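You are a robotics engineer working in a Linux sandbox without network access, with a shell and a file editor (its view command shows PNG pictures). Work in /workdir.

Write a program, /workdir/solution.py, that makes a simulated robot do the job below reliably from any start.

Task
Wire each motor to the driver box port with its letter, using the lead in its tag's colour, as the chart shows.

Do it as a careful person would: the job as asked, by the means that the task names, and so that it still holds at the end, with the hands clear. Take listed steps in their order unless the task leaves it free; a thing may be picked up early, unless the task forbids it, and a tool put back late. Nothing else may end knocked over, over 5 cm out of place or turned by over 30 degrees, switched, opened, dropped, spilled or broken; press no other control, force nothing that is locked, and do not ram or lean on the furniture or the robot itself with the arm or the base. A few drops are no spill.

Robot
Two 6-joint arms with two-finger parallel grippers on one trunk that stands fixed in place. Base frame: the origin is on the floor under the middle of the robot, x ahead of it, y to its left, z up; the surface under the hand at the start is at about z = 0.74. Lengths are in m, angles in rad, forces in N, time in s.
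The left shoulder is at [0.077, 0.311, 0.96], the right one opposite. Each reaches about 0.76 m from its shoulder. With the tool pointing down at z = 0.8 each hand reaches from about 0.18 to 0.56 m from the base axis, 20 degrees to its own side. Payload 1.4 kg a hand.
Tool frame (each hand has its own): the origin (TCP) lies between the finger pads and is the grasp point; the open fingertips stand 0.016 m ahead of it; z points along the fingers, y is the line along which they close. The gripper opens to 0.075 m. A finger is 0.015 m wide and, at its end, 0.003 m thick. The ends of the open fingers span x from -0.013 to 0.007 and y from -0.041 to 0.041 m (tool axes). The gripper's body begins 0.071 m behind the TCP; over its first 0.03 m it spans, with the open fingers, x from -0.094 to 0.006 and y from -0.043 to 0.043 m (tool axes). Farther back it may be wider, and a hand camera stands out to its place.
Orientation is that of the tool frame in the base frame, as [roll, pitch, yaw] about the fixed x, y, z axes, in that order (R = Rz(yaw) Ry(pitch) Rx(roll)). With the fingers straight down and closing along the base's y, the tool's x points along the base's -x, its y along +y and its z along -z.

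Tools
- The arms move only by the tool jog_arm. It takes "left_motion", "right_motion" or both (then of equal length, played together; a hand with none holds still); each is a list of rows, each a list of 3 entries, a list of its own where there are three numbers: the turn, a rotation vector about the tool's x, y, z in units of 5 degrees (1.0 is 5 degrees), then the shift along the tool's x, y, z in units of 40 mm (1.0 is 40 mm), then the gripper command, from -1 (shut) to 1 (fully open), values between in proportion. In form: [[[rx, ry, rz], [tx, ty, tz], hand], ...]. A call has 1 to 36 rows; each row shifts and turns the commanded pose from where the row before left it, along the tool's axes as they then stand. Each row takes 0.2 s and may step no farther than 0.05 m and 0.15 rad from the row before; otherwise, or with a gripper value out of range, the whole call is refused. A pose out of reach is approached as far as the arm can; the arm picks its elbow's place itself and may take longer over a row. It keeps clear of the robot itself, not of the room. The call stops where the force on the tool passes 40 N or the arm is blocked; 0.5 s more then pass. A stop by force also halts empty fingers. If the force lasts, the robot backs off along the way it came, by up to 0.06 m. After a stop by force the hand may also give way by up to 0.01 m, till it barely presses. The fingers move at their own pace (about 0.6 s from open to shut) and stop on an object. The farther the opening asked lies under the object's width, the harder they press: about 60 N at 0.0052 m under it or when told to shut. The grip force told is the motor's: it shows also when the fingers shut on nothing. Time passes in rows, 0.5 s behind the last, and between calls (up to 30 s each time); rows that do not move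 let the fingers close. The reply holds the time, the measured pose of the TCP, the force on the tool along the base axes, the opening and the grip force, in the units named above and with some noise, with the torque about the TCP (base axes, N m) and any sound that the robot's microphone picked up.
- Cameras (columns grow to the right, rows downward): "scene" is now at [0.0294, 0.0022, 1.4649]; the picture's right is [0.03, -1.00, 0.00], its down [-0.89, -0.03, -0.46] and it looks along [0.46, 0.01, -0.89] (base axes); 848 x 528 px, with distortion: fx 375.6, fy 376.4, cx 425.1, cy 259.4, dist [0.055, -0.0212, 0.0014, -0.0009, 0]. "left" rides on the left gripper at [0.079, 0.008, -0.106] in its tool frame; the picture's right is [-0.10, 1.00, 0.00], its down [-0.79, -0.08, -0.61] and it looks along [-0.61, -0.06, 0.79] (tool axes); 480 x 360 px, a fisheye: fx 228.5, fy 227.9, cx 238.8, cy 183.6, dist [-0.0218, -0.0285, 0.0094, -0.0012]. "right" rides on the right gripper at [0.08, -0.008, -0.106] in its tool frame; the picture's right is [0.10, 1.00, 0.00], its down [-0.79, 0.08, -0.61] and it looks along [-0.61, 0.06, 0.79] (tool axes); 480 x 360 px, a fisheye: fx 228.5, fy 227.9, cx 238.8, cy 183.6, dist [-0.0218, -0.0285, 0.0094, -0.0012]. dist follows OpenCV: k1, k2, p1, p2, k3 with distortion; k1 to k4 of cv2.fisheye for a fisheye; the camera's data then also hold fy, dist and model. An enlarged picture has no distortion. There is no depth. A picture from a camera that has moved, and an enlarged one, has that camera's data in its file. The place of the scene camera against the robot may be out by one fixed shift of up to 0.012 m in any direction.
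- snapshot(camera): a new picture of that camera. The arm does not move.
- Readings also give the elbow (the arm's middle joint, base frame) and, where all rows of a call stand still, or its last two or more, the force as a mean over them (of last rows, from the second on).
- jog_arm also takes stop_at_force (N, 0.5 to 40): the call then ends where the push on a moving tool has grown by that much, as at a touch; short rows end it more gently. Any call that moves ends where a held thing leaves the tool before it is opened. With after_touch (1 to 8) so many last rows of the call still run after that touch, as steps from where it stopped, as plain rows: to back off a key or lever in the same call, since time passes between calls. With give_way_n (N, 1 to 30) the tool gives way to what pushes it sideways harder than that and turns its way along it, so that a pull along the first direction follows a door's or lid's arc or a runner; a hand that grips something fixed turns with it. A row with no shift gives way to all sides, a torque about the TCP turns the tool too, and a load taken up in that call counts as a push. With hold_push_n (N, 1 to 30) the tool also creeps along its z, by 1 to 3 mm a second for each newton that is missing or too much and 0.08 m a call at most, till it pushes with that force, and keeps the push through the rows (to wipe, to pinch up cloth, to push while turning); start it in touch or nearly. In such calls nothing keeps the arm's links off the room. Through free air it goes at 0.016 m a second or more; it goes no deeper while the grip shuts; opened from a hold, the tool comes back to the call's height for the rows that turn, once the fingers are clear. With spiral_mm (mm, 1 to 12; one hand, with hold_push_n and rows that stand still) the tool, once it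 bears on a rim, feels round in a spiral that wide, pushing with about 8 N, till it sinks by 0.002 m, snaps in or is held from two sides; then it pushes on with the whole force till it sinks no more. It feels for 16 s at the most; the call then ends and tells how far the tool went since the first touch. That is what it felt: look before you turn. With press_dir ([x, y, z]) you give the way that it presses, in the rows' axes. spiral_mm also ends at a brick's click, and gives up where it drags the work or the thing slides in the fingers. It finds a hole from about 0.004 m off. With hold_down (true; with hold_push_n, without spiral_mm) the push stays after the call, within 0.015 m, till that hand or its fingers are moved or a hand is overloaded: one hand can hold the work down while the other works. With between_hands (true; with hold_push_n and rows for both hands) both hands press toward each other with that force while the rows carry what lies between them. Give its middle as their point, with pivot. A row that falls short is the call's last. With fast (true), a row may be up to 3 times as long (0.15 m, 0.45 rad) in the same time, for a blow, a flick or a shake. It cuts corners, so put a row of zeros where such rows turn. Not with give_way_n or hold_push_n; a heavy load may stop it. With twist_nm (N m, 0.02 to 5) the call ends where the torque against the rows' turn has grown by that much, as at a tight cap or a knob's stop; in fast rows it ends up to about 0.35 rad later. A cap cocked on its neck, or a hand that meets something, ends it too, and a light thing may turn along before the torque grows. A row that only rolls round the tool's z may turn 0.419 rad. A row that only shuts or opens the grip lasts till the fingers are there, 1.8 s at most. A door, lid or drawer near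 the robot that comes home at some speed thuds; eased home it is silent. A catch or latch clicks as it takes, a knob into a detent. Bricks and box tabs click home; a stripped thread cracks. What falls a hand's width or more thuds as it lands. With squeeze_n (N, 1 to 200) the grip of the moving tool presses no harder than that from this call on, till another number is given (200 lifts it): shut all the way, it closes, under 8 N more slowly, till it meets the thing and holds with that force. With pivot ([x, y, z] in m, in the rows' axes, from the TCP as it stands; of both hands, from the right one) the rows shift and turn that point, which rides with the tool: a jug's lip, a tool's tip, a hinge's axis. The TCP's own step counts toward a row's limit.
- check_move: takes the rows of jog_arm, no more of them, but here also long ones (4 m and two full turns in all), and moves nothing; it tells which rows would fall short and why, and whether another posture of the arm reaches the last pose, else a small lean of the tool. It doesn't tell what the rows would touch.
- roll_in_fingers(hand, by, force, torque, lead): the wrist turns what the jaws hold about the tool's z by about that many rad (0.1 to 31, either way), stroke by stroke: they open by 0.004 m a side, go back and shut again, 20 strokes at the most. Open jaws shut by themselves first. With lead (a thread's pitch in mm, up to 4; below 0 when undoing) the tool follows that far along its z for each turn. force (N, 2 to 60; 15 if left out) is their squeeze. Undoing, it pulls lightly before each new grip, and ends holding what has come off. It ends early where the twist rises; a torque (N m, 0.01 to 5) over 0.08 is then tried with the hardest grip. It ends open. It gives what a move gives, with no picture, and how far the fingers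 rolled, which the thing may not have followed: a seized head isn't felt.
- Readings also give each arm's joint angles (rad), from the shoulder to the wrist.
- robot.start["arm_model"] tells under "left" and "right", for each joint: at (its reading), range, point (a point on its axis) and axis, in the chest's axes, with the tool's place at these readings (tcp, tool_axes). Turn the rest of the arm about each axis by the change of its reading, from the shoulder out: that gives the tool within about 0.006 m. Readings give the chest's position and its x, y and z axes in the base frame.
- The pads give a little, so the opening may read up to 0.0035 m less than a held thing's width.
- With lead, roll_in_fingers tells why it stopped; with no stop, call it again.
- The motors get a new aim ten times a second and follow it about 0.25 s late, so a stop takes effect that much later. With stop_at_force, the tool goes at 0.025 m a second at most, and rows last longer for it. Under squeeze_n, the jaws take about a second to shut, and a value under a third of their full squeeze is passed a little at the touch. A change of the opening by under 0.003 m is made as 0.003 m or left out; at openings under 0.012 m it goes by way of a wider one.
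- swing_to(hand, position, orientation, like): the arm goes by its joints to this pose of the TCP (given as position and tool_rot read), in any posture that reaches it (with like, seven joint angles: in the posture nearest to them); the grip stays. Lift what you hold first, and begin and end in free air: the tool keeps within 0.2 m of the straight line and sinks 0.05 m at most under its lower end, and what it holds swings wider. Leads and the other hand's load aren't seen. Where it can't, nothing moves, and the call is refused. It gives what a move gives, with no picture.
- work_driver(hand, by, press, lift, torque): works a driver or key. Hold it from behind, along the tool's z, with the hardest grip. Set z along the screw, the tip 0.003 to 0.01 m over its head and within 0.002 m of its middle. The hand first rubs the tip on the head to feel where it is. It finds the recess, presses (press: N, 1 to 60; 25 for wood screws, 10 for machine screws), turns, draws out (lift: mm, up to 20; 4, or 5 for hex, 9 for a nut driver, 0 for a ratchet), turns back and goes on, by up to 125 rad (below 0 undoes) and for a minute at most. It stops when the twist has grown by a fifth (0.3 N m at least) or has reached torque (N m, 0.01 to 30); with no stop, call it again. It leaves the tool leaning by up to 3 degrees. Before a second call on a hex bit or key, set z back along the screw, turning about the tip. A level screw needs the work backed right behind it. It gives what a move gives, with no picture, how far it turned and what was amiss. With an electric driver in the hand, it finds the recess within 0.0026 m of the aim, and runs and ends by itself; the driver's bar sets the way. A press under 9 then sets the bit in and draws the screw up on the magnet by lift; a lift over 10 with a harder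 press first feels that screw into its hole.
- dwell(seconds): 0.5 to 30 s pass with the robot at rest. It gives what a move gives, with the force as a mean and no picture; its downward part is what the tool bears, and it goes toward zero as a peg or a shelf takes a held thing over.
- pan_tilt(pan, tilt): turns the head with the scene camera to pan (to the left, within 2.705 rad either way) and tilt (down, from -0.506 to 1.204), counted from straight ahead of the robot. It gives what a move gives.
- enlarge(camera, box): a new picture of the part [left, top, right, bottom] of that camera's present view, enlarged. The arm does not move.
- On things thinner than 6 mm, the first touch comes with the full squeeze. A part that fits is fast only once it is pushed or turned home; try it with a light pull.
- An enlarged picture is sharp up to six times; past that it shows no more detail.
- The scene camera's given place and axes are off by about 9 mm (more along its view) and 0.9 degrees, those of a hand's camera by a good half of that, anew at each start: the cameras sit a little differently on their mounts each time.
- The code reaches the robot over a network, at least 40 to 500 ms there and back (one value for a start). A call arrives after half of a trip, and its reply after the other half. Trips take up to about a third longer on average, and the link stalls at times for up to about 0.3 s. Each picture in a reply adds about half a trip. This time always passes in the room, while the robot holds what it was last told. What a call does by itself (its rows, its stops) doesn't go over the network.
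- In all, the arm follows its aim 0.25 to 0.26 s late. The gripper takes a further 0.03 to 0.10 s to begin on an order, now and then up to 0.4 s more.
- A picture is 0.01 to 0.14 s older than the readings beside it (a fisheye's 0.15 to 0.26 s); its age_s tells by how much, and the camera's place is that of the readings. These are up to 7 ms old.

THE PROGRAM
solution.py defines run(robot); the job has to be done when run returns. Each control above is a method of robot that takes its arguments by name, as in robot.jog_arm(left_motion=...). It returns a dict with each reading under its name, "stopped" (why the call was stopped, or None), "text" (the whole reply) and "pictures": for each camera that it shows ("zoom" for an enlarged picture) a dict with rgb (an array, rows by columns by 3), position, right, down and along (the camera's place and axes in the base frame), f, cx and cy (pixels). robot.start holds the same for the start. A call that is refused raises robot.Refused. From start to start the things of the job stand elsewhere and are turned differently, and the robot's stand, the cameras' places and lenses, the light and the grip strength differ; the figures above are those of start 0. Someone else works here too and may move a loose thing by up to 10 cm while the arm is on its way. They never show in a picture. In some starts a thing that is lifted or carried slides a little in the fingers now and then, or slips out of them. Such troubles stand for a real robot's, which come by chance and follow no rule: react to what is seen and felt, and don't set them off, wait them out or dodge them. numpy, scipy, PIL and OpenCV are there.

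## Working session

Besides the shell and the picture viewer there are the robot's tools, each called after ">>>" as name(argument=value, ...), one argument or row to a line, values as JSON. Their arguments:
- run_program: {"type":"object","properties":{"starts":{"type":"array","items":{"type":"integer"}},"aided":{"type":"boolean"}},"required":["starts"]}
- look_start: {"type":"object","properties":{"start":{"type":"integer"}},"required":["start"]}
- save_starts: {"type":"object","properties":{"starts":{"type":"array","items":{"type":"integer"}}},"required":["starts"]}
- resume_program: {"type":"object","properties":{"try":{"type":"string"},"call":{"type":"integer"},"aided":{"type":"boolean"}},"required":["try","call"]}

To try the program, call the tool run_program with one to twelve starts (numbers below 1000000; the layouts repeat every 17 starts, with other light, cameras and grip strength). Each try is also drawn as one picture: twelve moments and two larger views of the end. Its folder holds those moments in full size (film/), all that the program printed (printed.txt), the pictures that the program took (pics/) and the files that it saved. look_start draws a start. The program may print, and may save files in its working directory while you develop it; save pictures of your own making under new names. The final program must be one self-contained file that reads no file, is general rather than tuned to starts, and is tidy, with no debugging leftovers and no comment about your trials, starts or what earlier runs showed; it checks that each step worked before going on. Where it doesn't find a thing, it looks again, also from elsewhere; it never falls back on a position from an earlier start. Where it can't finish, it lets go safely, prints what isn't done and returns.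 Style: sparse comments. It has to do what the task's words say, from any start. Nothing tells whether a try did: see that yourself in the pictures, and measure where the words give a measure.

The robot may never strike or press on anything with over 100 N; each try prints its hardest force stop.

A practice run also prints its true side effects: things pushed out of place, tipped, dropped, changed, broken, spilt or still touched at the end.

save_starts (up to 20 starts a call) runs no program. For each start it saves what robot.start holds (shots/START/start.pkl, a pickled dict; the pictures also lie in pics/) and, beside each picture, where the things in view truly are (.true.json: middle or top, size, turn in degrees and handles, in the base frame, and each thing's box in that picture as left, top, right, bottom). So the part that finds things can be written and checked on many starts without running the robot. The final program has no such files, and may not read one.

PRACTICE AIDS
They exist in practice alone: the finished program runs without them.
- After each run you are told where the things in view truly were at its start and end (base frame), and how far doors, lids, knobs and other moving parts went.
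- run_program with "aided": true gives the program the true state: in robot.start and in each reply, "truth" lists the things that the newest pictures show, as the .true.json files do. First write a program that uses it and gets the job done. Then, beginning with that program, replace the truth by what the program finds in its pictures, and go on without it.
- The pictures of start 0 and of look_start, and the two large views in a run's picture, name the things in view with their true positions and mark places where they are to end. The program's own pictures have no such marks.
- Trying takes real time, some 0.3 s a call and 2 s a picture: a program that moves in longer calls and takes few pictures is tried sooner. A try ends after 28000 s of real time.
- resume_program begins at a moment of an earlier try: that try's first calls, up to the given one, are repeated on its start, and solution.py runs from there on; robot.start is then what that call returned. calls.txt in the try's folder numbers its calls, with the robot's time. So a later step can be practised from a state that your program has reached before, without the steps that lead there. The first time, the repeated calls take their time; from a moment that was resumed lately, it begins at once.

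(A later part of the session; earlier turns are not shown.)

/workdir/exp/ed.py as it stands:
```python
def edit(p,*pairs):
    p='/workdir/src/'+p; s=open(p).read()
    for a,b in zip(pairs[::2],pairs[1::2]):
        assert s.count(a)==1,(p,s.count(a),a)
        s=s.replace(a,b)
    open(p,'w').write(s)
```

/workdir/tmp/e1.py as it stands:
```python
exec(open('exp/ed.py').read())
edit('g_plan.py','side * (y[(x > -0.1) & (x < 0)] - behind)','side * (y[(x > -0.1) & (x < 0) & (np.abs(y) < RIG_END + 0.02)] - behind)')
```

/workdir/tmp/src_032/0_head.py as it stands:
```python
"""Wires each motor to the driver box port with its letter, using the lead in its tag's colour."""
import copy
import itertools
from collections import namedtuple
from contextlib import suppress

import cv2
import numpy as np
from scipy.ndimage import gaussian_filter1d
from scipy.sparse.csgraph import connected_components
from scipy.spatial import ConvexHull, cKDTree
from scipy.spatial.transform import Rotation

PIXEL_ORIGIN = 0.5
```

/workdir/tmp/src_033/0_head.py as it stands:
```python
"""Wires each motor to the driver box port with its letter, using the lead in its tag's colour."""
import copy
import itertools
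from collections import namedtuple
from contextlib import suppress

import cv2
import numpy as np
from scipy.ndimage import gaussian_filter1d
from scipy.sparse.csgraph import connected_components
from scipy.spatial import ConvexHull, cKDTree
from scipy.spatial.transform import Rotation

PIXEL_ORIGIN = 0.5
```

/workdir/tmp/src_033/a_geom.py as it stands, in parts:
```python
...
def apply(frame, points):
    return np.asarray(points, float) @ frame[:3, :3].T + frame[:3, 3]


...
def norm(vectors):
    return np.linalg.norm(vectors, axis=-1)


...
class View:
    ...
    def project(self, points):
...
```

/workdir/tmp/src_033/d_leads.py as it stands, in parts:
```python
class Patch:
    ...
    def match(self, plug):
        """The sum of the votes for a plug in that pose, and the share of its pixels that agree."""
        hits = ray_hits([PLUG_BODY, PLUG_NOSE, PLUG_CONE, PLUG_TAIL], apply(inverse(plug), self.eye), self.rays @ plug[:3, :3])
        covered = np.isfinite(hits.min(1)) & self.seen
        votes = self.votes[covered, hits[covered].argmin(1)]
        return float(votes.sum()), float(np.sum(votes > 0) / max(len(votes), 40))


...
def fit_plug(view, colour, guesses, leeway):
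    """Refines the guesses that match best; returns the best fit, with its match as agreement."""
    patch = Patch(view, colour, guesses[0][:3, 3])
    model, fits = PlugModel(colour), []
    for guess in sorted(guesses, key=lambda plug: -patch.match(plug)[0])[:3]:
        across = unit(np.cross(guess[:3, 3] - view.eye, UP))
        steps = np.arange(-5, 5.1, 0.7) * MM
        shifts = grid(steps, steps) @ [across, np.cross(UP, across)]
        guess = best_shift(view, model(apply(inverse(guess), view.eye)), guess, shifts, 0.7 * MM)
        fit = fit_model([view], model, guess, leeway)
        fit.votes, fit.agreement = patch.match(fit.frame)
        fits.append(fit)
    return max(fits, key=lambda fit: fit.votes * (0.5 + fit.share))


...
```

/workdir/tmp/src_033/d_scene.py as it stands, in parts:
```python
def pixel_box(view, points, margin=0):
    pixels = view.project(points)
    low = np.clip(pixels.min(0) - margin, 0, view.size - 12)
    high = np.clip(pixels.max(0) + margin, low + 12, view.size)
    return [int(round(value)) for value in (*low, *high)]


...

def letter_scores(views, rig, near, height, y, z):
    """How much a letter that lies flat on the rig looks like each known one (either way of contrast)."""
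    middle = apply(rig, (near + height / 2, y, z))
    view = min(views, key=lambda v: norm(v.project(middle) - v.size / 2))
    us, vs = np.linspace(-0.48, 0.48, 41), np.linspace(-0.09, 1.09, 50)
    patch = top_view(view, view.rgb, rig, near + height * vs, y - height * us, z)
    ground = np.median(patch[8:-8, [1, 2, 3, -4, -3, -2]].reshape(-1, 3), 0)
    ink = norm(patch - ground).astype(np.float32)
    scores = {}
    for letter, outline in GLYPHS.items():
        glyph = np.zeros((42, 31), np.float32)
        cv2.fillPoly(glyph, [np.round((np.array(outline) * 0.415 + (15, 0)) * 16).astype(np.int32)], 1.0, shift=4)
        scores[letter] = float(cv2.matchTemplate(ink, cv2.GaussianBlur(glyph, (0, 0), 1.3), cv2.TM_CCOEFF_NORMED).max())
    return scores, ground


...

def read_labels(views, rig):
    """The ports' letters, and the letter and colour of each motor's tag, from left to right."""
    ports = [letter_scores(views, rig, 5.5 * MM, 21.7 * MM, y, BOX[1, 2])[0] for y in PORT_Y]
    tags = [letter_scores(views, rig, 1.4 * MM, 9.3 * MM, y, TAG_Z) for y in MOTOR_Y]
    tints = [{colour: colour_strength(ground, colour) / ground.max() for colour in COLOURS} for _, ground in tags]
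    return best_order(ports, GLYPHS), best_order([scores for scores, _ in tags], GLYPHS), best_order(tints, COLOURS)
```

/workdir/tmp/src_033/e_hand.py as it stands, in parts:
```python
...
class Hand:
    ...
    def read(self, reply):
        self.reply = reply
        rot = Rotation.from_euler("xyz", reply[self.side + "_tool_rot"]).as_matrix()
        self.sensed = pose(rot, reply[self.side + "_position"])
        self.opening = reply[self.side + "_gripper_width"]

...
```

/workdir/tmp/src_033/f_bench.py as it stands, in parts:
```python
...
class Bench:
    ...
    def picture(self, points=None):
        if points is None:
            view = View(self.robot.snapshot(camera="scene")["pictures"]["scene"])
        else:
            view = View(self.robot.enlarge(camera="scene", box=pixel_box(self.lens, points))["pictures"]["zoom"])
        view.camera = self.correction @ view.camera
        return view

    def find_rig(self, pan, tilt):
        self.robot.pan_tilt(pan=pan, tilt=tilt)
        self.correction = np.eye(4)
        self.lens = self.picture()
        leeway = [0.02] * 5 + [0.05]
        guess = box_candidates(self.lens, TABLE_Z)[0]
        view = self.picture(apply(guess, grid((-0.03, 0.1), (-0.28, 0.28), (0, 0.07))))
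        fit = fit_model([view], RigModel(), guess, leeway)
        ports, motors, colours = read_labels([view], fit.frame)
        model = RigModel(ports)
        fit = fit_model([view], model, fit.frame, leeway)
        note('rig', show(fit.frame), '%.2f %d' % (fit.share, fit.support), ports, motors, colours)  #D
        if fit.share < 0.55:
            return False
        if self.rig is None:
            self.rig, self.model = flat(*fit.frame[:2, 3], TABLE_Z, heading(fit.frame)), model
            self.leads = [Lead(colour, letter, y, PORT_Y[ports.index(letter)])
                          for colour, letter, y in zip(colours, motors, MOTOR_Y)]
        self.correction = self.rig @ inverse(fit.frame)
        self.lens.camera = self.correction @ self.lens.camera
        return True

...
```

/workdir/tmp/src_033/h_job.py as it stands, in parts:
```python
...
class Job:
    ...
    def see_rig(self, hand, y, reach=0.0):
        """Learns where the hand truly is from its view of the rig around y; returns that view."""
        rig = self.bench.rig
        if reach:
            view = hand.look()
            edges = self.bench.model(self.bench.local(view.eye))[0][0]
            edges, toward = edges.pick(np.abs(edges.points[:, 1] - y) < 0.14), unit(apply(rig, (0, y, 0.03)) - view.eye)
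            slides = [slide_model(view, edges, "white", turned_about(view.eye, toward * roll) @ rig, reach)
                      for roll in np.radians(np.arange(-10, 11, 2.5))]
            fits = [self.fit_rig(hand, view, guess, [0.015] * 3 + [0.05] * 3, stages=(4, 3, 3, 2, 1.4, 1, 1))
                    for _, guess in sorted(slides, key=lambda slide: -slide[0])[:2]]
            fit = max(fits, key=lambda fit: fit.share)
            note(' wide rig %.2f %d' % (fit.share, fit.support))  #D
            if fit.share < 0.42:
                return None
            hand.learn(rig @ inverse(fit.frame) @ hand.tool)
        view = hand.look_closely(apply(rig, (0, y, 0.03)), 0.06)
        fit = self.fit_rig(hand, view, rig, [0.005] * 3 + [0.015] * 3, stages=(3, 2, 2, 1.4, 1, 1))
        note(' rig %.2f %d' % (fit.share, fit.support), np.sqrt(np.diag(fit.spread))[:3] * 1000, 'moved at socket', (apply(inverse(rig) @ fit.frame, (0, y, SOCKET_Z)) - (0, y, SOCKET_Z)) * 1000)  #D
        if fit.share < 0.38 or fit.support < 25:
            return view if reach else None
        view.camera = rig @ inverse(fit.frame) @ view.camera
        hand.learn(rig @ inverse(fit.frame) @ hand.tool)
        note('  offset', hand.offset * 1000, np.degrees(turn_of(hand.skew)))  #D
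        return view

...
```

```bash
cd /workdir && cat final.sh; cat src/a_geom.py src/b_edges.py src/c_models.py
```

```text
#!/bin/bash
# final.sh [out]: src without the debug lines, as one file
cd /workdir
python3 - "${1:-solution.py}" <<'PY'
import sys,glob
parts=[''.join(l for l in open(f) if not l.rstrip().endswith('#D')).strip('\n') for f in sorted(glob.glob('src/*.py'))]
open(sys.argv[1],'w').write('\n\n\n'.join(parts)+'\n')
PY
python3 -m py_compile "${1:-solution.py}"
MM = 0.001
UP = np.array([0.0, 0.0, 1.0])
GREY = 120.0
COLOURS = ("red", "yellow", "green", "blue")


def pose(rot=None, at=(0, 0, 0)):
    out = np.eye(4)
    out[:3, :3] = np.eye(3) if rot is None else rot
    out[:3, 3] = at
    return out


def inverse(frame):
    return pose(frame[:3, :3].T, -frame[:3, :3].T @ frame[:3, 3])


def apply(frame, points):
    return np.asarray(points, float) @ frame[:3, :3].T + frame[:3, 3]


def turn(vector):
    return Rotation.from_rotvec(vector).as_matrix()


def turn_of(rot):
    return Rotation.from_matrix(rot).as_rotvec()


def flat(x, y, z, yaw):
    return pose(turn([0, 0, yaw]), (x, y, z))


def heading(frame):
    return float(np.arctan2(frame[1, 0], frame[0, 0]))


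def wrap(angle):
    return (angle + np.pi) % (2 * np.pi) - np.pi


def norm(vectors):
    return np.linalg.norm(vectors, axis=-1)


def unit(vectors):
    vectors = np.asarray(vectors, float)
    return vectors / np.maximum(norm(vectors), 1e-12)[..., None]


def grid(*axes):
    return np.stack(np.meshgrid(*axes, indexing="ij"), -1).reshape(-1, len(axes))


def camera_pose(picture):
    axes = np.array([picture["right"], picture["down"], picture["along"]], float).T
    return pose(Rotation.from_matrix(axes).as_matrix(), picture["position"])


def balanced(rgb):
    """Scales the channels so that the room's greys come out neutral and the table near GREY."""
    pixels = rgb[::4, ::4].reshape(-1, 3)
    pixels = pixels[pixels.mean(1) > 0.55 * np.percentile(pixels.mean(1), 80)] + 1
    cast = np.median(pixels / pixels.mean(1, keepdims=True), 0)
    return rgb * (GREY / np.clip(np.median(pixels.mean(1)), 70, 160) / cast).astype(np.float32)


class View:
    """A picture together with its camera's pose in some frame."""

    def __init__(self, picture, camera=None):
        self.rgb = balanced(np.asarray(picture["rgb"], np.float32))
        self.camera = camera_pose(picture) if camera is None else camera
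        self.focal = np.array([picture["f"], picture.get("fy", picture["f"])], float)
        self.centre = np.array([picture["cx"], picture["cy"]], float) - PIXEL_ORIGIN
        self.model = picture.get("model")
        self.dist = np.array(picture.get("dist", np.zeros(5)), float)
        self.size = np.array(self.rgb.shape[1::-1])
        self.blocked = np.zeros(self.rgb.shape[:2], np.float32)
        self.layers = {}

    @property
    def eye(self):
        return self.camera[:3, 3]

    def project(self, points):
        local = (np.asarray(points, float) - self.eye) @ self.camera[:3, :3]
        k = self.dist
        if self.model == "fisheye":
            radius = np.maximum(norm(local[..., :2]), 1e-9)
            angle = np.minimum(np.arctan2(radius, local[..., 2]), 1.7)
            a2 = angle * angle
            bent = angle * (1 + a2 * (k[0] + a2 * (k[1] + a2 * (k[2] + a2 * k[3]))))
            return local[..., :2] * (bent / radius)[..., None] * self.focal + self.centre
        xy = local[..., :2] / np.maximum(local[..., 2:], 1e-4)
        if self.model == "radial":
            x, y = xy[..., 0], xy[..., 1]
            r2 = np.minimum(x * x + y * y, 3.0)
            gain = 1 + r2 * (k[0] + r2 * (k[1] + r2 * k[4]))
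            xy = np.stack([x * gain + 2 * k[2] * x * y + k[3] * (r2 + 2 * x * x),
                           y * gain + 2 * k[3] * x * y + k[2] * (r2 + 2 * y * y)], -1)
        return xy * self.focal + self.centre

    def rays(self, pixels):
        xy = ((np.asarray(pixels, float) - self.centre) / self.focal).reshape(-1, 1, 2)
        if self.model == "fisheye":
            xy = cv2.fisheye.undistortPoints(xy, np.eye(3), self.dist)
        elif self.model == "radial":
            xy = cv2.undistortPoints(xy, np.eye(3), self.dist)
        return unit(np.c_[xy[:, 0], np.ones(len(xy))] @ self.camera[:3, :3].T)

    def sees(self, pixels, margin=3):
        inside = np.all((pixels >= margin) & (pixels <= self.size - 1 - margin), -1)
        if self.model == "fisheye":
            inside &= norm((pixels - self.centre) / self.focal) < 0.98
        return inside & (sample(self.blocked, pixels) < 0.01)

    def layer(self, name):
        """'white' is high on pale things only; a colour's name gives that colour's strength."""
        if name not in self.layers:
            if name == "grey":
                self.layers[name] = self.rgb.mean(2)
            elif name == "white":
                self.layers[name] = cv2.GaussianBlur(self.rgb, (0, 0), 0.5).min(2)
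            else:
                self.layers[name] = colour_strength(self.rgb, name)
        return self.layers[name]

    def tint(self, colour):
        """From 0 to 1: how surely each pixel has this colour."""
        if (colour,) not in self.layers:
            smooth = cv2.GaussianBlur(self.rgb, (0, 0), 0.7)
            self.layers[colour,] = np.clip((colour_strength(smooth, colour) / (smooth.max(2) + 20) - 0.14) / 0.16, 0, 1)
        return self.layers[colour,]

    def only(self, colour):
        """This view with whatever has another lead's colour blocked."""
        view = copy.copy(self)
        others = np.max([self.tint(other) for other in COLOURS if other != colour], 0) > 0.5
        view.blocked = np.maximum(self.blocked, cv2.dilate(others.astype(np.float32), np.ones((3, 3))))
        return view

    def slope(self, name, blur):
        blur = max(blur, 1.0)
        smooth = cv2.GaussianBlur(self.layer(name), (0, 0), blur)
        slope = np.dstack([cv2.Sobel(smooth, cv2.CV_32F, 1, 0), cv2.Sobel(smooth, cv2.CV_32F, 0, 1)]) * blur / 3
        return slope * (self.blocked < 0.01)[..., None]


def sample(image, pixels):
    pixels = np.clip(np.asarray(pixels, np.float32), -1e4, 1e4)
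    listed = pixels.reshape(-1, 2)
    count = len(listed)
    padded = np.pad(listed, ((0, 512 - count % 512), (0, 0))).reshape(-1, 512, 2)
    values = cv2.remap(image, padded, None, cv2.INTER_LINEAR, borderMode=cv2.BORDER_REPLICATE)
    return values.reshape((-1,) + image.shape[2:])[:count].reshape(pixels.shape[:-1] + image.shape[2:])


def colour_strength(rgb, colour):
    red, green, blue = np.moveaxis(rgb, -1, 0)
    if colour == "red":
        return red - np.maximum(green, blue) - np.maximum(green - blue, 0)
    if colour == "yellow":
        return np.minimum(red, 1.2 * green) - blue
    if colour == "green":
        return green - np.maximum(red, blue)
    return blue - 0.5 * (red + green)
class Edges:
    """Points on a model's edges, each with its tangent and the direction of its darker side."""

    def __init__(self, rows):
        self.rows = np.asarray(rows, float).reshape(-1, 4, 3)
        self.points, self.along, self.dark, self.facing = np.moveaxis(self.rows, 1, 0)

    @staticmethod
    def join(parts):
        return Edges(np.concatenate([part.rows for part in parts]))

    def pick(self, chosen):
        return Edges(self.rows[chosen])


def line_edges(start, end, dark, facing=(0, 0, 0), pitch=2 * MM, trim=0.8 * MM):
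    start, end = np.asarray(start, float), np.asarray(end, float)
    length = norm(end - start) - 2 * trim
    count = max(1, int(round(length / pitch))) if length > 0 else 0
    along = unit(end - start)
    return Edges([[start + along * (trim + length * (i + 0.5) / count), along, dark, facing] for i in range(count)])


def polygon_edges(corners, facing, dark_inside=True, **spacing):
    corners, facing = np.asarray(corners, float), np.asarray(facing, float)
    following = np.roll(corners, -1, 0)
    side = np.sign(np.cross(corners, following).sum(0) @ facing) * (1 if dark_inside else -1)
    return Edges.join([line_edges(a, b, side * np.cross(facing, unit(b - a)), facing, **spacing)
                       for a, b in zip(corners, following)])


def ring_edges(centre, axis, radius, count):
    """A circle that is darker outside."""
    first = unit(np.cross(axis, (0.3, 1, 0.2)))
    outward = Rotation.from_rotvec(np.outer(np.arange(count) * 2 * np.pi / count, axis)).apply(first)
    return Edges([[centre + radius * out, np.cross(axis, out), out, axis] for out in outward])


def outline_edges(low, high, rounding, eye, dark_inside=False, **spacing):
    """The silhouette of a rounded box as seen from eye."""
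    bounds = np.array([np.add(low, rounding), np.subtract(high, rounding)])
    parts = []
    for axis in range(3):
        a, b = (axis + 1) % 3, (axis + 2) % 3
        for i, j in ((0, 0), (0, 1), (1, 0), (1, 1)):
            start, corner = bounds[0].copy(), np.zeros(3)
            start[[a, b]] = bounds[i, a], bounds[j, b]
            corner[[a, b]] = 2 * i - 1, 2 * j - 1
            shown = corner * (eye - start) > rounding
            if shown[a] == shown[b]:
                continue
            end = start.copy()
            end[axis] = bounds[1, axis]
            out = unit(np.cross(end - start, eye - start))
            out *= np.sign(out @ corner)
            parts.append(line_edges(start + rounding * out, end + rounding * out, -out if dark_inside else out, **spacing))
    return Edges.join(parts) if parts else Edges([])


def ray_hits(boxes, origins, rays, slack=0.0):
    """For each ray and box (low, high): after how many of its lengths the ray enters the box, or infinity."""
    boxes, origins = np.asarray(boxes), np.asarray(origins)[..., None, :]
    rays = np.where(np.abs(rays) < 1e-9, 1e-9, rays)[:, None]
    near, far = (boxes[:, 0] + slack - origins) / rays, (boxes[:, 1] - slack - origins) / rays
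    enter, leave = np.minimum(near, far).max(2), np.maximum(near, far).min(2)
    return np.where((enter < leave) & (leave > 0), enter, np.inf)


def hidden_by(boxes, points, eye, slack=0.7 * MM):
    return np.any(ray_hits(boxes, points, eye - points, slack) < 1, 1)


class Trace:
    """A model's edges as they fall into one view."""

    def __init__(self, view, frame, edges, layer):
        rot = frame[:3, :3]
        points = apply(frame, edges.points)
        pixels = view.project(points)
        slope = np.stack([view.project(points + 1e-5 * axis) - pixels for axis in rot.T], -1) / 1e-5
        scale = np.linalg.norm(slope, axis=(1, 2)) / np.sqrt(2)
        along = np.einsum("nij,nj->ni", slope, edges.along)
        across = unit(along[:, ::-1] * (1, -1))
        darkward = np.einsum("ni,nij,nj->n", across, slope, edges.dark) / np.maximum(scale, 1e-9)
        across *= np.sign(darkward)[:, None]
        frontal = np.einsum("ni,ni->n", edges.facing @ rot.T, unit(view.eye - points))
        keep = view.sees(pixels) & (np.abs(darkward) > 0.28) & (norm(along) > 0.25 * scale)
        keep &= (frontal > 0.2) | ~edges.facing.any(1)
        self.image = view.layer(layer)
        self.points, self.pixels, self.scale = edges.points[keep], pixels[keep], scale[keep]
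        self.along, self.across = along[keep], across[keep]
        shift = np.einsum("ni,nij->nj", self.across, slope[keep])
        self.jacobian = np.c_[shift, np.cross(self.points, shift)]

    def search(self, coarseness):
        """For each point: how far off the picture's edge lies, its contrast, and the step (pixels)."""
        step = np.maximum(0.2 * MM * self.scale, 0.4) * coarseness
        offsets = np.arange(-13, 14)
        run = unit(self.along) * np.maximum(0.4 * MM * norm(self.along), 0.6)[:, None]
        spots = (self.pixels[:, None, None] + (step[:, None] * offsets)[:, :, None, None] * self.across[:, None, None]
                 + np.arange(-2, 3)[:, None] * run[:, None, None])
        profile = sample(self.image, spots).mean(2)
        fall = -gaussian_filter1d(profile, 1.6, axis=1, order=1, mode="nearest") * 4.0
        peaks = (fall[:, 1:-1] >= fall[:, :-2]) & (fall[:, 1:-1] > fall[:, 2:])
        favour = np.exp(-0.5 * (offsets[1:-1] / 5.5) ** 2) * (np.abs(offsets[1:-1]) <= 10)
        best = np.argmax(np.sqrt(np.maximum(fall[:, 1:-1], 0)) * peaks * favour, 1) + 1
        rows = np.arange(len(best))
        before, top, after = fall[rows, best - 1], fall[rows, best], fall[rows, best + 1]
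        fraction = np.clip(0.5 * (after - before) / np.maximum(2 * top - before - after, 1e-6), -0.5, 0.5)
        return (offsets[best] + fraction) * step, np.where(best > 2, np.maximum(top, 0), 0), step


class Fit:
    def __init__(self, frame, share, support, spread):
        self.frame, self.share, self.support, self.spread = frame, share, support, spread


def fit_model(views, model, frame, leeway, stages=(3, 2, 1.4, 1, 1), contrast=14.0):
    """Refines a model's pose on its edges.

    model(eye) lists (edges, layer); leeway is the doubt about frame, along and about its own axes.
    """
    prior = np.diag(np.asarray(leeway, float) ** -2.0)
    first, share, support, normal = frame, 0.0, 0, prior
    for coarseness in stages:
        parts = model(apply(inverse(frame), views[0].eye))
        traces = [Trace(view, frame, edges, layer) for view in views for edges, layer in parts if len(edges.rows)]
        traces = [trace for trace in traces if len(trace.points)]
        if not traces:
            return Fit(frame, 0.0, 0, np.linalg.inv(prior))
        offset, strength, step = np.concatenate([trace.search(coarseness) for trace in traces], 1)
        jacobian = np.concatenate([trace.jacobian for trace in traces]) / step[:, None]
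        offset = offset / step
        trust = np.clip(strength / contrast - 0.3, 0, 1)
        gone = inverse(first) @ frame
        gone = np.r_[gone[:3, 3], turn_of(gone[:3, :3])]
        change = np.zeros(6)
        for width in (8, 5, 3.5, 2.5, 2.5):
            miss = offset - jacobian @ change
            weight = trust * np.maximum(1 - (miss / width) ** 2, 0) ** 2
            normal = jacobian.T @ (jacobian * weight[:, None]) + prior
            change = np.linalg.solve(normal, jacobian.T @ (weight * offset) - prior @ gone)
        frame = frame @ pose(turn(change[3:]), change[:3])
        agreed = (np.abs(offset - jacobian @ change) < 1.5) & (trust > 0.2)
        share, support = float(agreed.mean()), int(agreed.sum())
    return Fit(frame, share, support, np.linalg.inv(normal))


def turned_about(point, vector):
    return pose(at=point) @ pose(turn(vector)) @ pose(at=-np.asarray(point))


def slide_model(view, edges, layer, frame, reach):
    """Turns the model about the camera to where its edges meet the most contrast; returns votes and pose."""
    trace = Trace(view, frame, edges, layer)
    if not len(trace.points):
        return 0.0, frame
    scale, middle = float(np.median(trace.scale)), trace.pixels.mean(0)
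    stride = max(1.3, 0.6 * MM * scale)
    span = np.arange(-round(reach * scale / stride), round(reach * scale / stride) + 1) * stride
    shifts, thin = grid(span, span), slice(None, None, 1 + len(trace.points) // 250)
    slope = sample(view.slope(layer, stride), trace.pixels[thin] + shifts[:, None])
    votes = np.tanh(-np.einsum("snk,nk->sn", slope, trace.across[thin]) / 15).mean(1)
    before, after = view.rays([middle, middle + shifts[np.argmax(votes)]])
    return float(votes.max()), turned_about(view.eye, np.cross(before, after)) @ frame


def best_shift(view, parts, frame, shifts, blur):
    """Of the shifts (in the view's frame), the one at which the model's edges meet the most contrast."""
    votes = np.zeros(len(shifts))
    for edges, layer in parts:
        trace = Trace(view, frame, edges, layer)
        if len(trace.points):
            thin = slice(None, None, 1 + len(trace.points) // 120)
            pixels = view.project(apply(frame, trace.points[thin]) + shifts[:, None])
            slope = view.slope(layer, blur * float(np.median(trace.scale)))
            votes += np.tanh(-np.einsum("snk,nk->sn", sample(slope, pixels), trace.across[thin]) / 15).sum(1) * thin.step
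    return pose(at=shifts[np.argmax(votes)]) @ frame
# Rig frame: the origin is on the table under the middle of the row of ports, x points into the box.
PORT_Y = np.array([57, 19, -19, -57]) * MM
MOTOR_Y = np.array([220, 142, -142, -220]) * MM
SOCKET_Z = 36 * MM
BOX = np.array([(1.2, -85.3, 1.5), (79.5, 85.3, 75.2)]) * MM
SOCKET_BLOCK = np.array([(0, -14.1, 24.2), (13.1, 14.1, 47.9)]) * MM
MOTOR_BODY = np.array([(12.6, -21, 0), (54, 21, 57)]) * MM
MOTOR_PLATE = np.array([(0.3, -36, 0), (60.4, 36, 3.25)]) * MM
MOTOR_SHAFT = np.array([(30, -3, 57), (36, 3, 81)]) * MM
TAG_Z = 49 * MM
LABEL_STROKES = np.array([48.4, 31.1, 19.4, 9.8, 2.7, -4.45, -13.35, -19.85, -29.55]) * MM
FRONT = np.array([-1.0, 0.0, 0.0])

# Outlines of the letters, in hundredths of their height.
GLYPHS = {
    "X": [(-25, 100), (-6, 100), (-1, 65), (4, 100), (24, 100), (15, 53), (26, 0), (6, 0), (-1, 38), (-8, 0),
          (-27, 0), (-17, 53)],
    "Y": [(-26, 100), (-7, 100), (-1, 65), (5, 100), (25, 100), (8, 32), (8, 0), (-10, 0), (-10, 32)],
    "Z": [(-21, 100), (21, 100), (21, 84), (-3, 18), (20, 18), (20, 0), (-23, 0), (-23, 18), (-1, 82), (-21, 82)],
    "E": [(-21, 100), (20, 100), (20, 82), (-1, 82), (-1, 61), (19, 61), (19, 42), (-1, 42), (-1, 19), (21, 19),
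          (21, 0), (-21, 0)],
}

# Plug frame: the origin is the middle of the body, x points along the nose.
PLUG_BODY = np.array([(-13, -8, -6.5), (13, 8, 6.5)]) * MM
PLUG_NOSE = np.array([(13, -5.8, -2.65), (21, 5.8, 2.65)]) * MM
PLUG_CONE = np.array([(-21, -2.8, -2.8), (-13, 2.8, 2.8)]) * MM
PLUG_TAIL = np.array([(-30, -1.6, -1.6), (-21, 1.6, 1.6)]) * MM
CABLE_RADIUS = 2 * MM

# Tool frame: the corner of the fingers that comes lowest when the tool leans forward.
APEX = np.array([6, 0, 15]) * MM
FULL_OPENING = 0.075


def at_y(box, y):
    return box + (0, y, 0)


RIG_SOLIDS = np.array([BOX] + [at_y(part, y) for y in MOTOR_Y for part in (SOCKET_BLOCK, MOTOR_BODY, MOTOR_SHAFT)])


def upright_rectangle(x, y, z, half_width, half_height):
    return [(x, y + a * half_width, z + b * half_height) for a, b in ((-1, -1), (1, -1), (1, 1), (-1, 1))]


def level_rectangle(near, far, y, half_width, z):
    return [(near, y - half_width, z), (far, y - half_width, z), (far, y + half_width, z), (near, y + half_width, z)]


def vent_slots():
    return [level_rectangle(40.1 * MM, 70.65 * MM, (59.3 - 8.86 * i) * MM, 2.1 * MM, BOX[1, 2]) for i in range(14)]


def top_letter(letter, y):
    return [((5.5 + 0.217 * v) * MM, y - 0.217 * u * MM, BOX[1, 2]) for u, v in GLYPHS[letter]]


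class RigModel:
    """The edges of the driver box and the four motors; letters are those over the ports, once known."""

    def __init__(self, letters=""):
        parts = [polygon_edges(slot, UP, pitch=8 * MM) for slot in vent_slots()]
        for y in np.r_[PORT_Y, MOTOR_Y]:
            parts.append(polygon_edges(upright_rectangle(0, y, SOCKET_Z, 6.57 * MM, 3.56 * MM), FRONT))
        for y, side in itertools.product(PORT_Y, (-1, 1)):
            rim = upright_rectangle(0.6 * MM, y, 35.9 * MM, (10.38 + 0.58 * side) * MM, (7.46 + 0.58 * side) * MM)
            parts.append(polygon_edges(rim, FRONT, dark_inside=side > 0, pitch=3.7 * MM))
        for y in LABEL_STROKES + 0.75 * MM:
            parts.append(line_edges((0.8 * MM, y, 5 * MM), (0.8 * MM, y, 11.5 * MM), (0, -1, 0), FRONT))
        for y, letter in zip(PORT_Y, letters):
            front = [(0.3 * MM, y - 0.191 * u * MM, (49.9 + 0.191 * v) * MM) for u, v in GLYPHS[letter]]
            parts += [polygon_edges(front, FRONT, pitch=2.5 * MM), polygon_edges(top_letter(letter, y), UP, pitch=4 * MM)]
        for y in MOTOR_Y:
            parts.append(polygon_edges(level_rectangle(0.9 * MM, 11.1 * MM, y, 11.8 * MM, TAG_Z), UP, pitch=3 * MM))
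            for x, side in itertools.product((9.75 * MM, 51.4 * MM), (-1, 1)):
                parts.append(ring_edges(np.array([x, y + side * 27.05 * MM, 4.55 * MM]), UP, 3.8 * MM, 8))
        self.fixed = Edges.join(parts)

    def __call__(self, eye):
        parts = [self.fixed, outline_edges(*BOX, 2 * MM, eye, pitch=8 * MM)]
        for y in MOTOR_Y:
            parts.append(outline_edges(*at_y(SOCKET_BLOCK, y), 0.8 * MM, eye, pitch=2.5 * MM))
            parts.append(outline_edges(*at_y(MOTOR_PLATE, y), 0.5 * MM, eye, dark_inside=True, pitch=6 * MM))
        edges = Edges.join(parts)
        return [(edges.pick(~hidden_by(RIG_SOLIDS, edges.points, eye, 1.1 * MM)), "white")]


class PlugModel:
    def __init__(self, colour):
        self.colour = colour

    def __call__(self, eye):
        spacing = dict(pitch=1.2 * MM, trim=0.3 * MM)
        body = outline_edges(*PLUG_BODY, 1.4 * MM, eye, **spacing)
        root, tail = np.array([-13 * MM, 0, 0]), np.array([-21 * MM, 0, 0])
        tail_end = np.array([(-40, -3.2, -3.2), (-13.5, 3.2, 3.2)]) * MM
        parts = [body.pick(~hidden_by([tail_end], body.points, eye, 0))]
        if unit(eye - root) @ FRONT > 0.35:
            ring = ring_edges(root, FRONT, 3.95 * MM, 24)
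            ring = ring.pick(ring.dark @ unit(eye * (0, 1, 1)) > 0)
            ring.dark *= -1
            side = unit(np.cross(FRONT, eye))
            flanks = Edges.join([line_edges(root + s * side * 3.95 * MM, tail + s * side * 2.9 * MM, -s * side, **spacing)
                                 for s in (-1, 1)])
            behind = flanks.points + (flanks.points - eye) * ((root[0] - flanks.points[:, :1]) / (flanks.points - eye)[:, :1])
            parts += [ring, flanks.pick(np.all(np.abs(behind[:, 1:]) < PLUG_BODY[1, 1:] - MM, 1))]
        nose = outline_edges(*PLUG_NOSE, 0.2 * MM, eye, **spacing)
        nose = nose.pick(~hidden_by([PLUG_BODY], nose.points, eye, -0.4 * MM))
        return [(Edges.join(parts), self.colour), (nose, "white")]


def finger_edges(opening):
    parts = []
    for side in (-1, 1):
        def point(x, out, z):
            return np.array([x * MM, side * (opening / 2 + out * MM), z * MM])
        parts.append(line_edges(point(6, 2.85, 13), point(6.9, 6.75, -10), (0, -side, 0), pitch=MM))
        parts.append(line_edges(point(5.5, 0.3, 14.8), point(5.5, 2, 14.8), (0, 0, -1), pitch=0.15 * MM, trim=0))
        parts.append(line_edges(point(-9, 0, 13.3), point(-15, 0, 6.6), (0, side, 0), pitch=MM))
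    return Edges.join(parts)


def hand_hulls(opening):
    """Convex pieces that together enclose the fingers and the gripper's body, in the tool frame."""
    tip = [(7, 0, 16), (7, 3, 16), (-8, 0, 16), (-8, 3, 16), (7, 0, -14), (7, 8, -14), (-35, 0, -14), (-35, 8, -14)]
    base = tip[4:] + [(9, 0, -71), (9, 24, -71), (9, 26, -45), (-75, 0, -50), (-100, 0, -71), (-100, 24, -71)]
    hulls = [(np.array(part) * MM + (0, opening / 2, 0)) * (1, side, 1) for part in (tip, base) for side in (-1, 1)]
    return hulls + [grid((-0.1, 0.012), (-0.05, 0.05), (-0.11, -0.066))]


def block(view, hull, margin):
    """Marks the part of the view that a convex body covers."""
    pairs = np.array(list(itertools.combinations(hull, 2)))
    points = np.concatenate([pairs[:, 0] + share * (pairs[:, 1] - pairs[:, 0]) for share in (0, 0.33, 0.67, 1)])
    outline = cv2.convexHull(np.clip(view.project(points), -5000, 5000).astype(np.int32))
    cv2.fillConvexPoly(view.blocked, outline, 1.0)
    width = 2 * margin * view.focal[0] / norm(np.mean(hull, 0) - view.eye) + 2
    cv2.polylines(view.blocked, [outline], True, 1.0, int(round(width)))


def corners(box):
    return grid(*np.transpose(box))
```

```bash
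cd /workdir && cat > /tmp/e3.py <<'E'
exec(open('exp/ed.py').read())
import re,glob
edit('0_head.py','\nPIXEL_ORIGIN = 0.5\n','')
edit('a_geom.py','''np.array([picture["cx"], picture["cy"]], float) - PIXEL_ORIGIN''','''np.array([picture["cx"], picture["cy"]], float) - 0.5''')
edit('b_edges.py',
'''class Fit:
    def __init__(self, frame, share, support, spread):
        self.frame, self.share, self.support, self.spread = frame, share, support, spread


def fit_model(views, model, frame, leeway, stages=(3, 2, 1.4, 1, 1), contrast=14.0):
''','''class Fit:
    """A pose, with the share and the number of edge points that bear it out; for a plug also its colours' match."""

    def __init__(self, frame, share, support):
        self.frame, self.share, self.support = frame, share, support
        self.votes = self.agreement = 0.0


def fit_model(view, model, frame, leeway, stages=(3, 2, 1.4, 1, 1)):
''',
'first, share, support, normal = frame, 0.0, 0, prior','first, share, support = frame, 0.0, 0',
'views[0].eye','view.eye',
'for view in views for edges, layer in parts','for edges, layer in parts',
'Fit(frame, 0.0, 0, np.linalg.inv(prior))','Fit(frame, 0.0, 0)',
'strength / contrast - 0.3','strength / 14 - 0.3',
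'Fit(frame, share, support, np.linalg.inv(normal))','Fit(frame, share, support)')
for f in glob.glob('src/*.py'):
    s=open(f).read(); s=s.replace('fit_model([view],','fit_model(view,').replace(', np.sqrt(np.diag(fit.spread))[:3] * 1000','').replace('read_labels([view],','read_labels(view,')
    s=s.replace('letter_scores(views,','letter_scores(view,').replace('read_labels(views,','read_labels(view,'); open(f,'w').write(s)
edit('d_scene.py','''    middle = apply(rig, (near + height / 2, y, z))
    view = min(views, key=lambda v: norm(v.project(middle) - v.size / 2))
''','','''def pixel_box(view, points, margin=0):
    pixels = view.project(points)
    low = np.clip(pixels.min(0) - margin, 0, view.size - 12)
    high = np.clip(pixels.max(0) + margin, low + 12, view.size)
''','''def pixel_box(view, points):
    pixels = view.project(points)
    low = np.clip(pixels.min(0), 0, view.size - 12)
    high = np.clip(pixels.max(0), low + 12, view.size)
''')
E
python3 /tmp/e3.py; grep -n "pixel_box" src/*.py | cut -c1-100; grep -n '.\{121,\}' src/*.py | grep -v '#D$' | sed 's/^src\///; s/:  */: /'; python3 -m pyflakes --version 2>&1 | head -1
```

```text
src/d_scene.py:1:def pixel_box(view, points):
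src/f_bench.py:33:            view = View(self.robot.enlarge(camera="scene", box=pixel_box(self.lens
b_edges.py:56: parts.append(line_edges(start + rounding * out, end + rounding * out, -out if dark_inside else out, **spacing))
b_edges.py:180: votes += np.tanh(-np.einsum("snk,nk->sn", sample(slope, pixels), trace.across[thin]) / 15).sum(1) * thin.step
c_models.py:73: parts += [polygon_edges(front, FRONT, pitch=2.5 * MM), polygon_edges(top_letter(letter, y), UP, pitch=4 * MM)]
c_models.py:104: flanks = Edges.join([line_edges(root + s * side * 3.95 * MM, tail + s * side * 2.9 * MM, -s * side, **spacing)
c_models.py:106: behind = flanks.points + (flanks.points - eye) * ((root[0] - flanks.points[:, :1]) / (flanks.points - eye)[:, :1])
d_leads.py:18: hits = ray_hits([PLUG_BODY, PLUG_NOSE, PLUG_CONE, PLUG_TAIL], apply(inverse(plug), self.eye), self.rays @ plug[:3, :3])
d_leads.py:90: spots = [spot for spot in view.eye + rays * norm(expected[:3, 3] - view.eye) if norm(spot - expected[:3, 3]) < 0.036]
d_scene.py:25: match = cv2.matchTemplate(top_view(view, view.layer("grey"), frame, xs, ys, BOX[1, 2]), lid, cv2.TM_CCOEFF_NORMED)
e_hand.py:109: return {self.side + "_motion": [[(turn_of(step[:3, :3]) / np.radians(5)).tolist(), (step[:3, 3] / 0.04).tolist(), grip]
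e_hand.py:137: aims = [self.as_read(tool) for tool in (*self.round_body(tools[0]), *tools, *self.round_body(tools[-1]), self.rest)]
e_hand.py:146: self.move(lifted(self.tool, max(0.0, TABLE_Z + 0.1 - self.tool[2, 3])), *self.round_body(self.tool), self.rest)
f_bench.py:123: fit = fit_plug(view.only(colour), colour, [seat @ pose(at=(-2 * MM, 0, 0))], [0.005, 0.003, 0.0003, 0.02, 0.02, 0.15])
g_plan.py:157: return [other for other in self.bench.leads if other is not lead and not other.seated and len(other.points) > 100]
g_plan.py:161: for pivot, over in itertools.product(underpasses(top.points, below.points), underpasses(below.points, top.points)):
g_plan.py:171: taken = np.concatenate([self.bench.others(top)] + [apply(mate, PLUG_LINE) for mate in top.plugs if mate is not plug])
g_plan.py:174: place = flat(*pivot[:2], plug[2, 3] + 1.5 * MM, np.arctan2(dy, dx) + swing) @ pose(at=(share * length, 0, 0))
g_plan.py:187: found = [clasp for other in self.loose_others(lead) for clasp in (*self.clasps(lead, other), *self.clasps(other, lead))]
g_plan.py:197: beneath = distances(np.reshape(underpasses(other.points, lead.points), (-1, 3)), underpasses(lead.points, other.points))
g_plan.py:265: for out, length, angle in grid((0, 0.06, 0.12), (0.05, 0.09, 0.13, 0.17, 0.21, 0.26), np.radians(np.arange(0, 360, 20))):
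g_plan.py:270: if tethered or norm(stops[-1] - hitch) < 0.045 or np.any((goal < TABLE_ROOM[0]) | (goal > TABLE_ROOM[1])) or direction @ unit(hitch - rear) < -0.3:
g_plan.py:294: rear = middle_of(lead.plugs)[:3, 3] if lead.plugs else lead.points[np.argmax(distances(lead.points, [hitch]))]
g_plan.py:311: if keep_off is None and len(plugs) == len(lead.empty) and not self.by_plug(lead, plugs, apply(tow.move, lead.points)):
h_job.py:148: fit = fit_plug(hand.look_closely(plug[:3, 3], 0.03).only(colour), colour, [plug], [0.005] * 3 + [0.08, 0.08, 0.1])
h_job.py:169: if max(front[0][0], front[1][0]) > PLUG_BODY[1, 0] - MM or apex[0] < PLUG_BODY[0, 0] - 2 * MM or apex[2] > 2 * MM:
python3.13: No module named pyflakes
```

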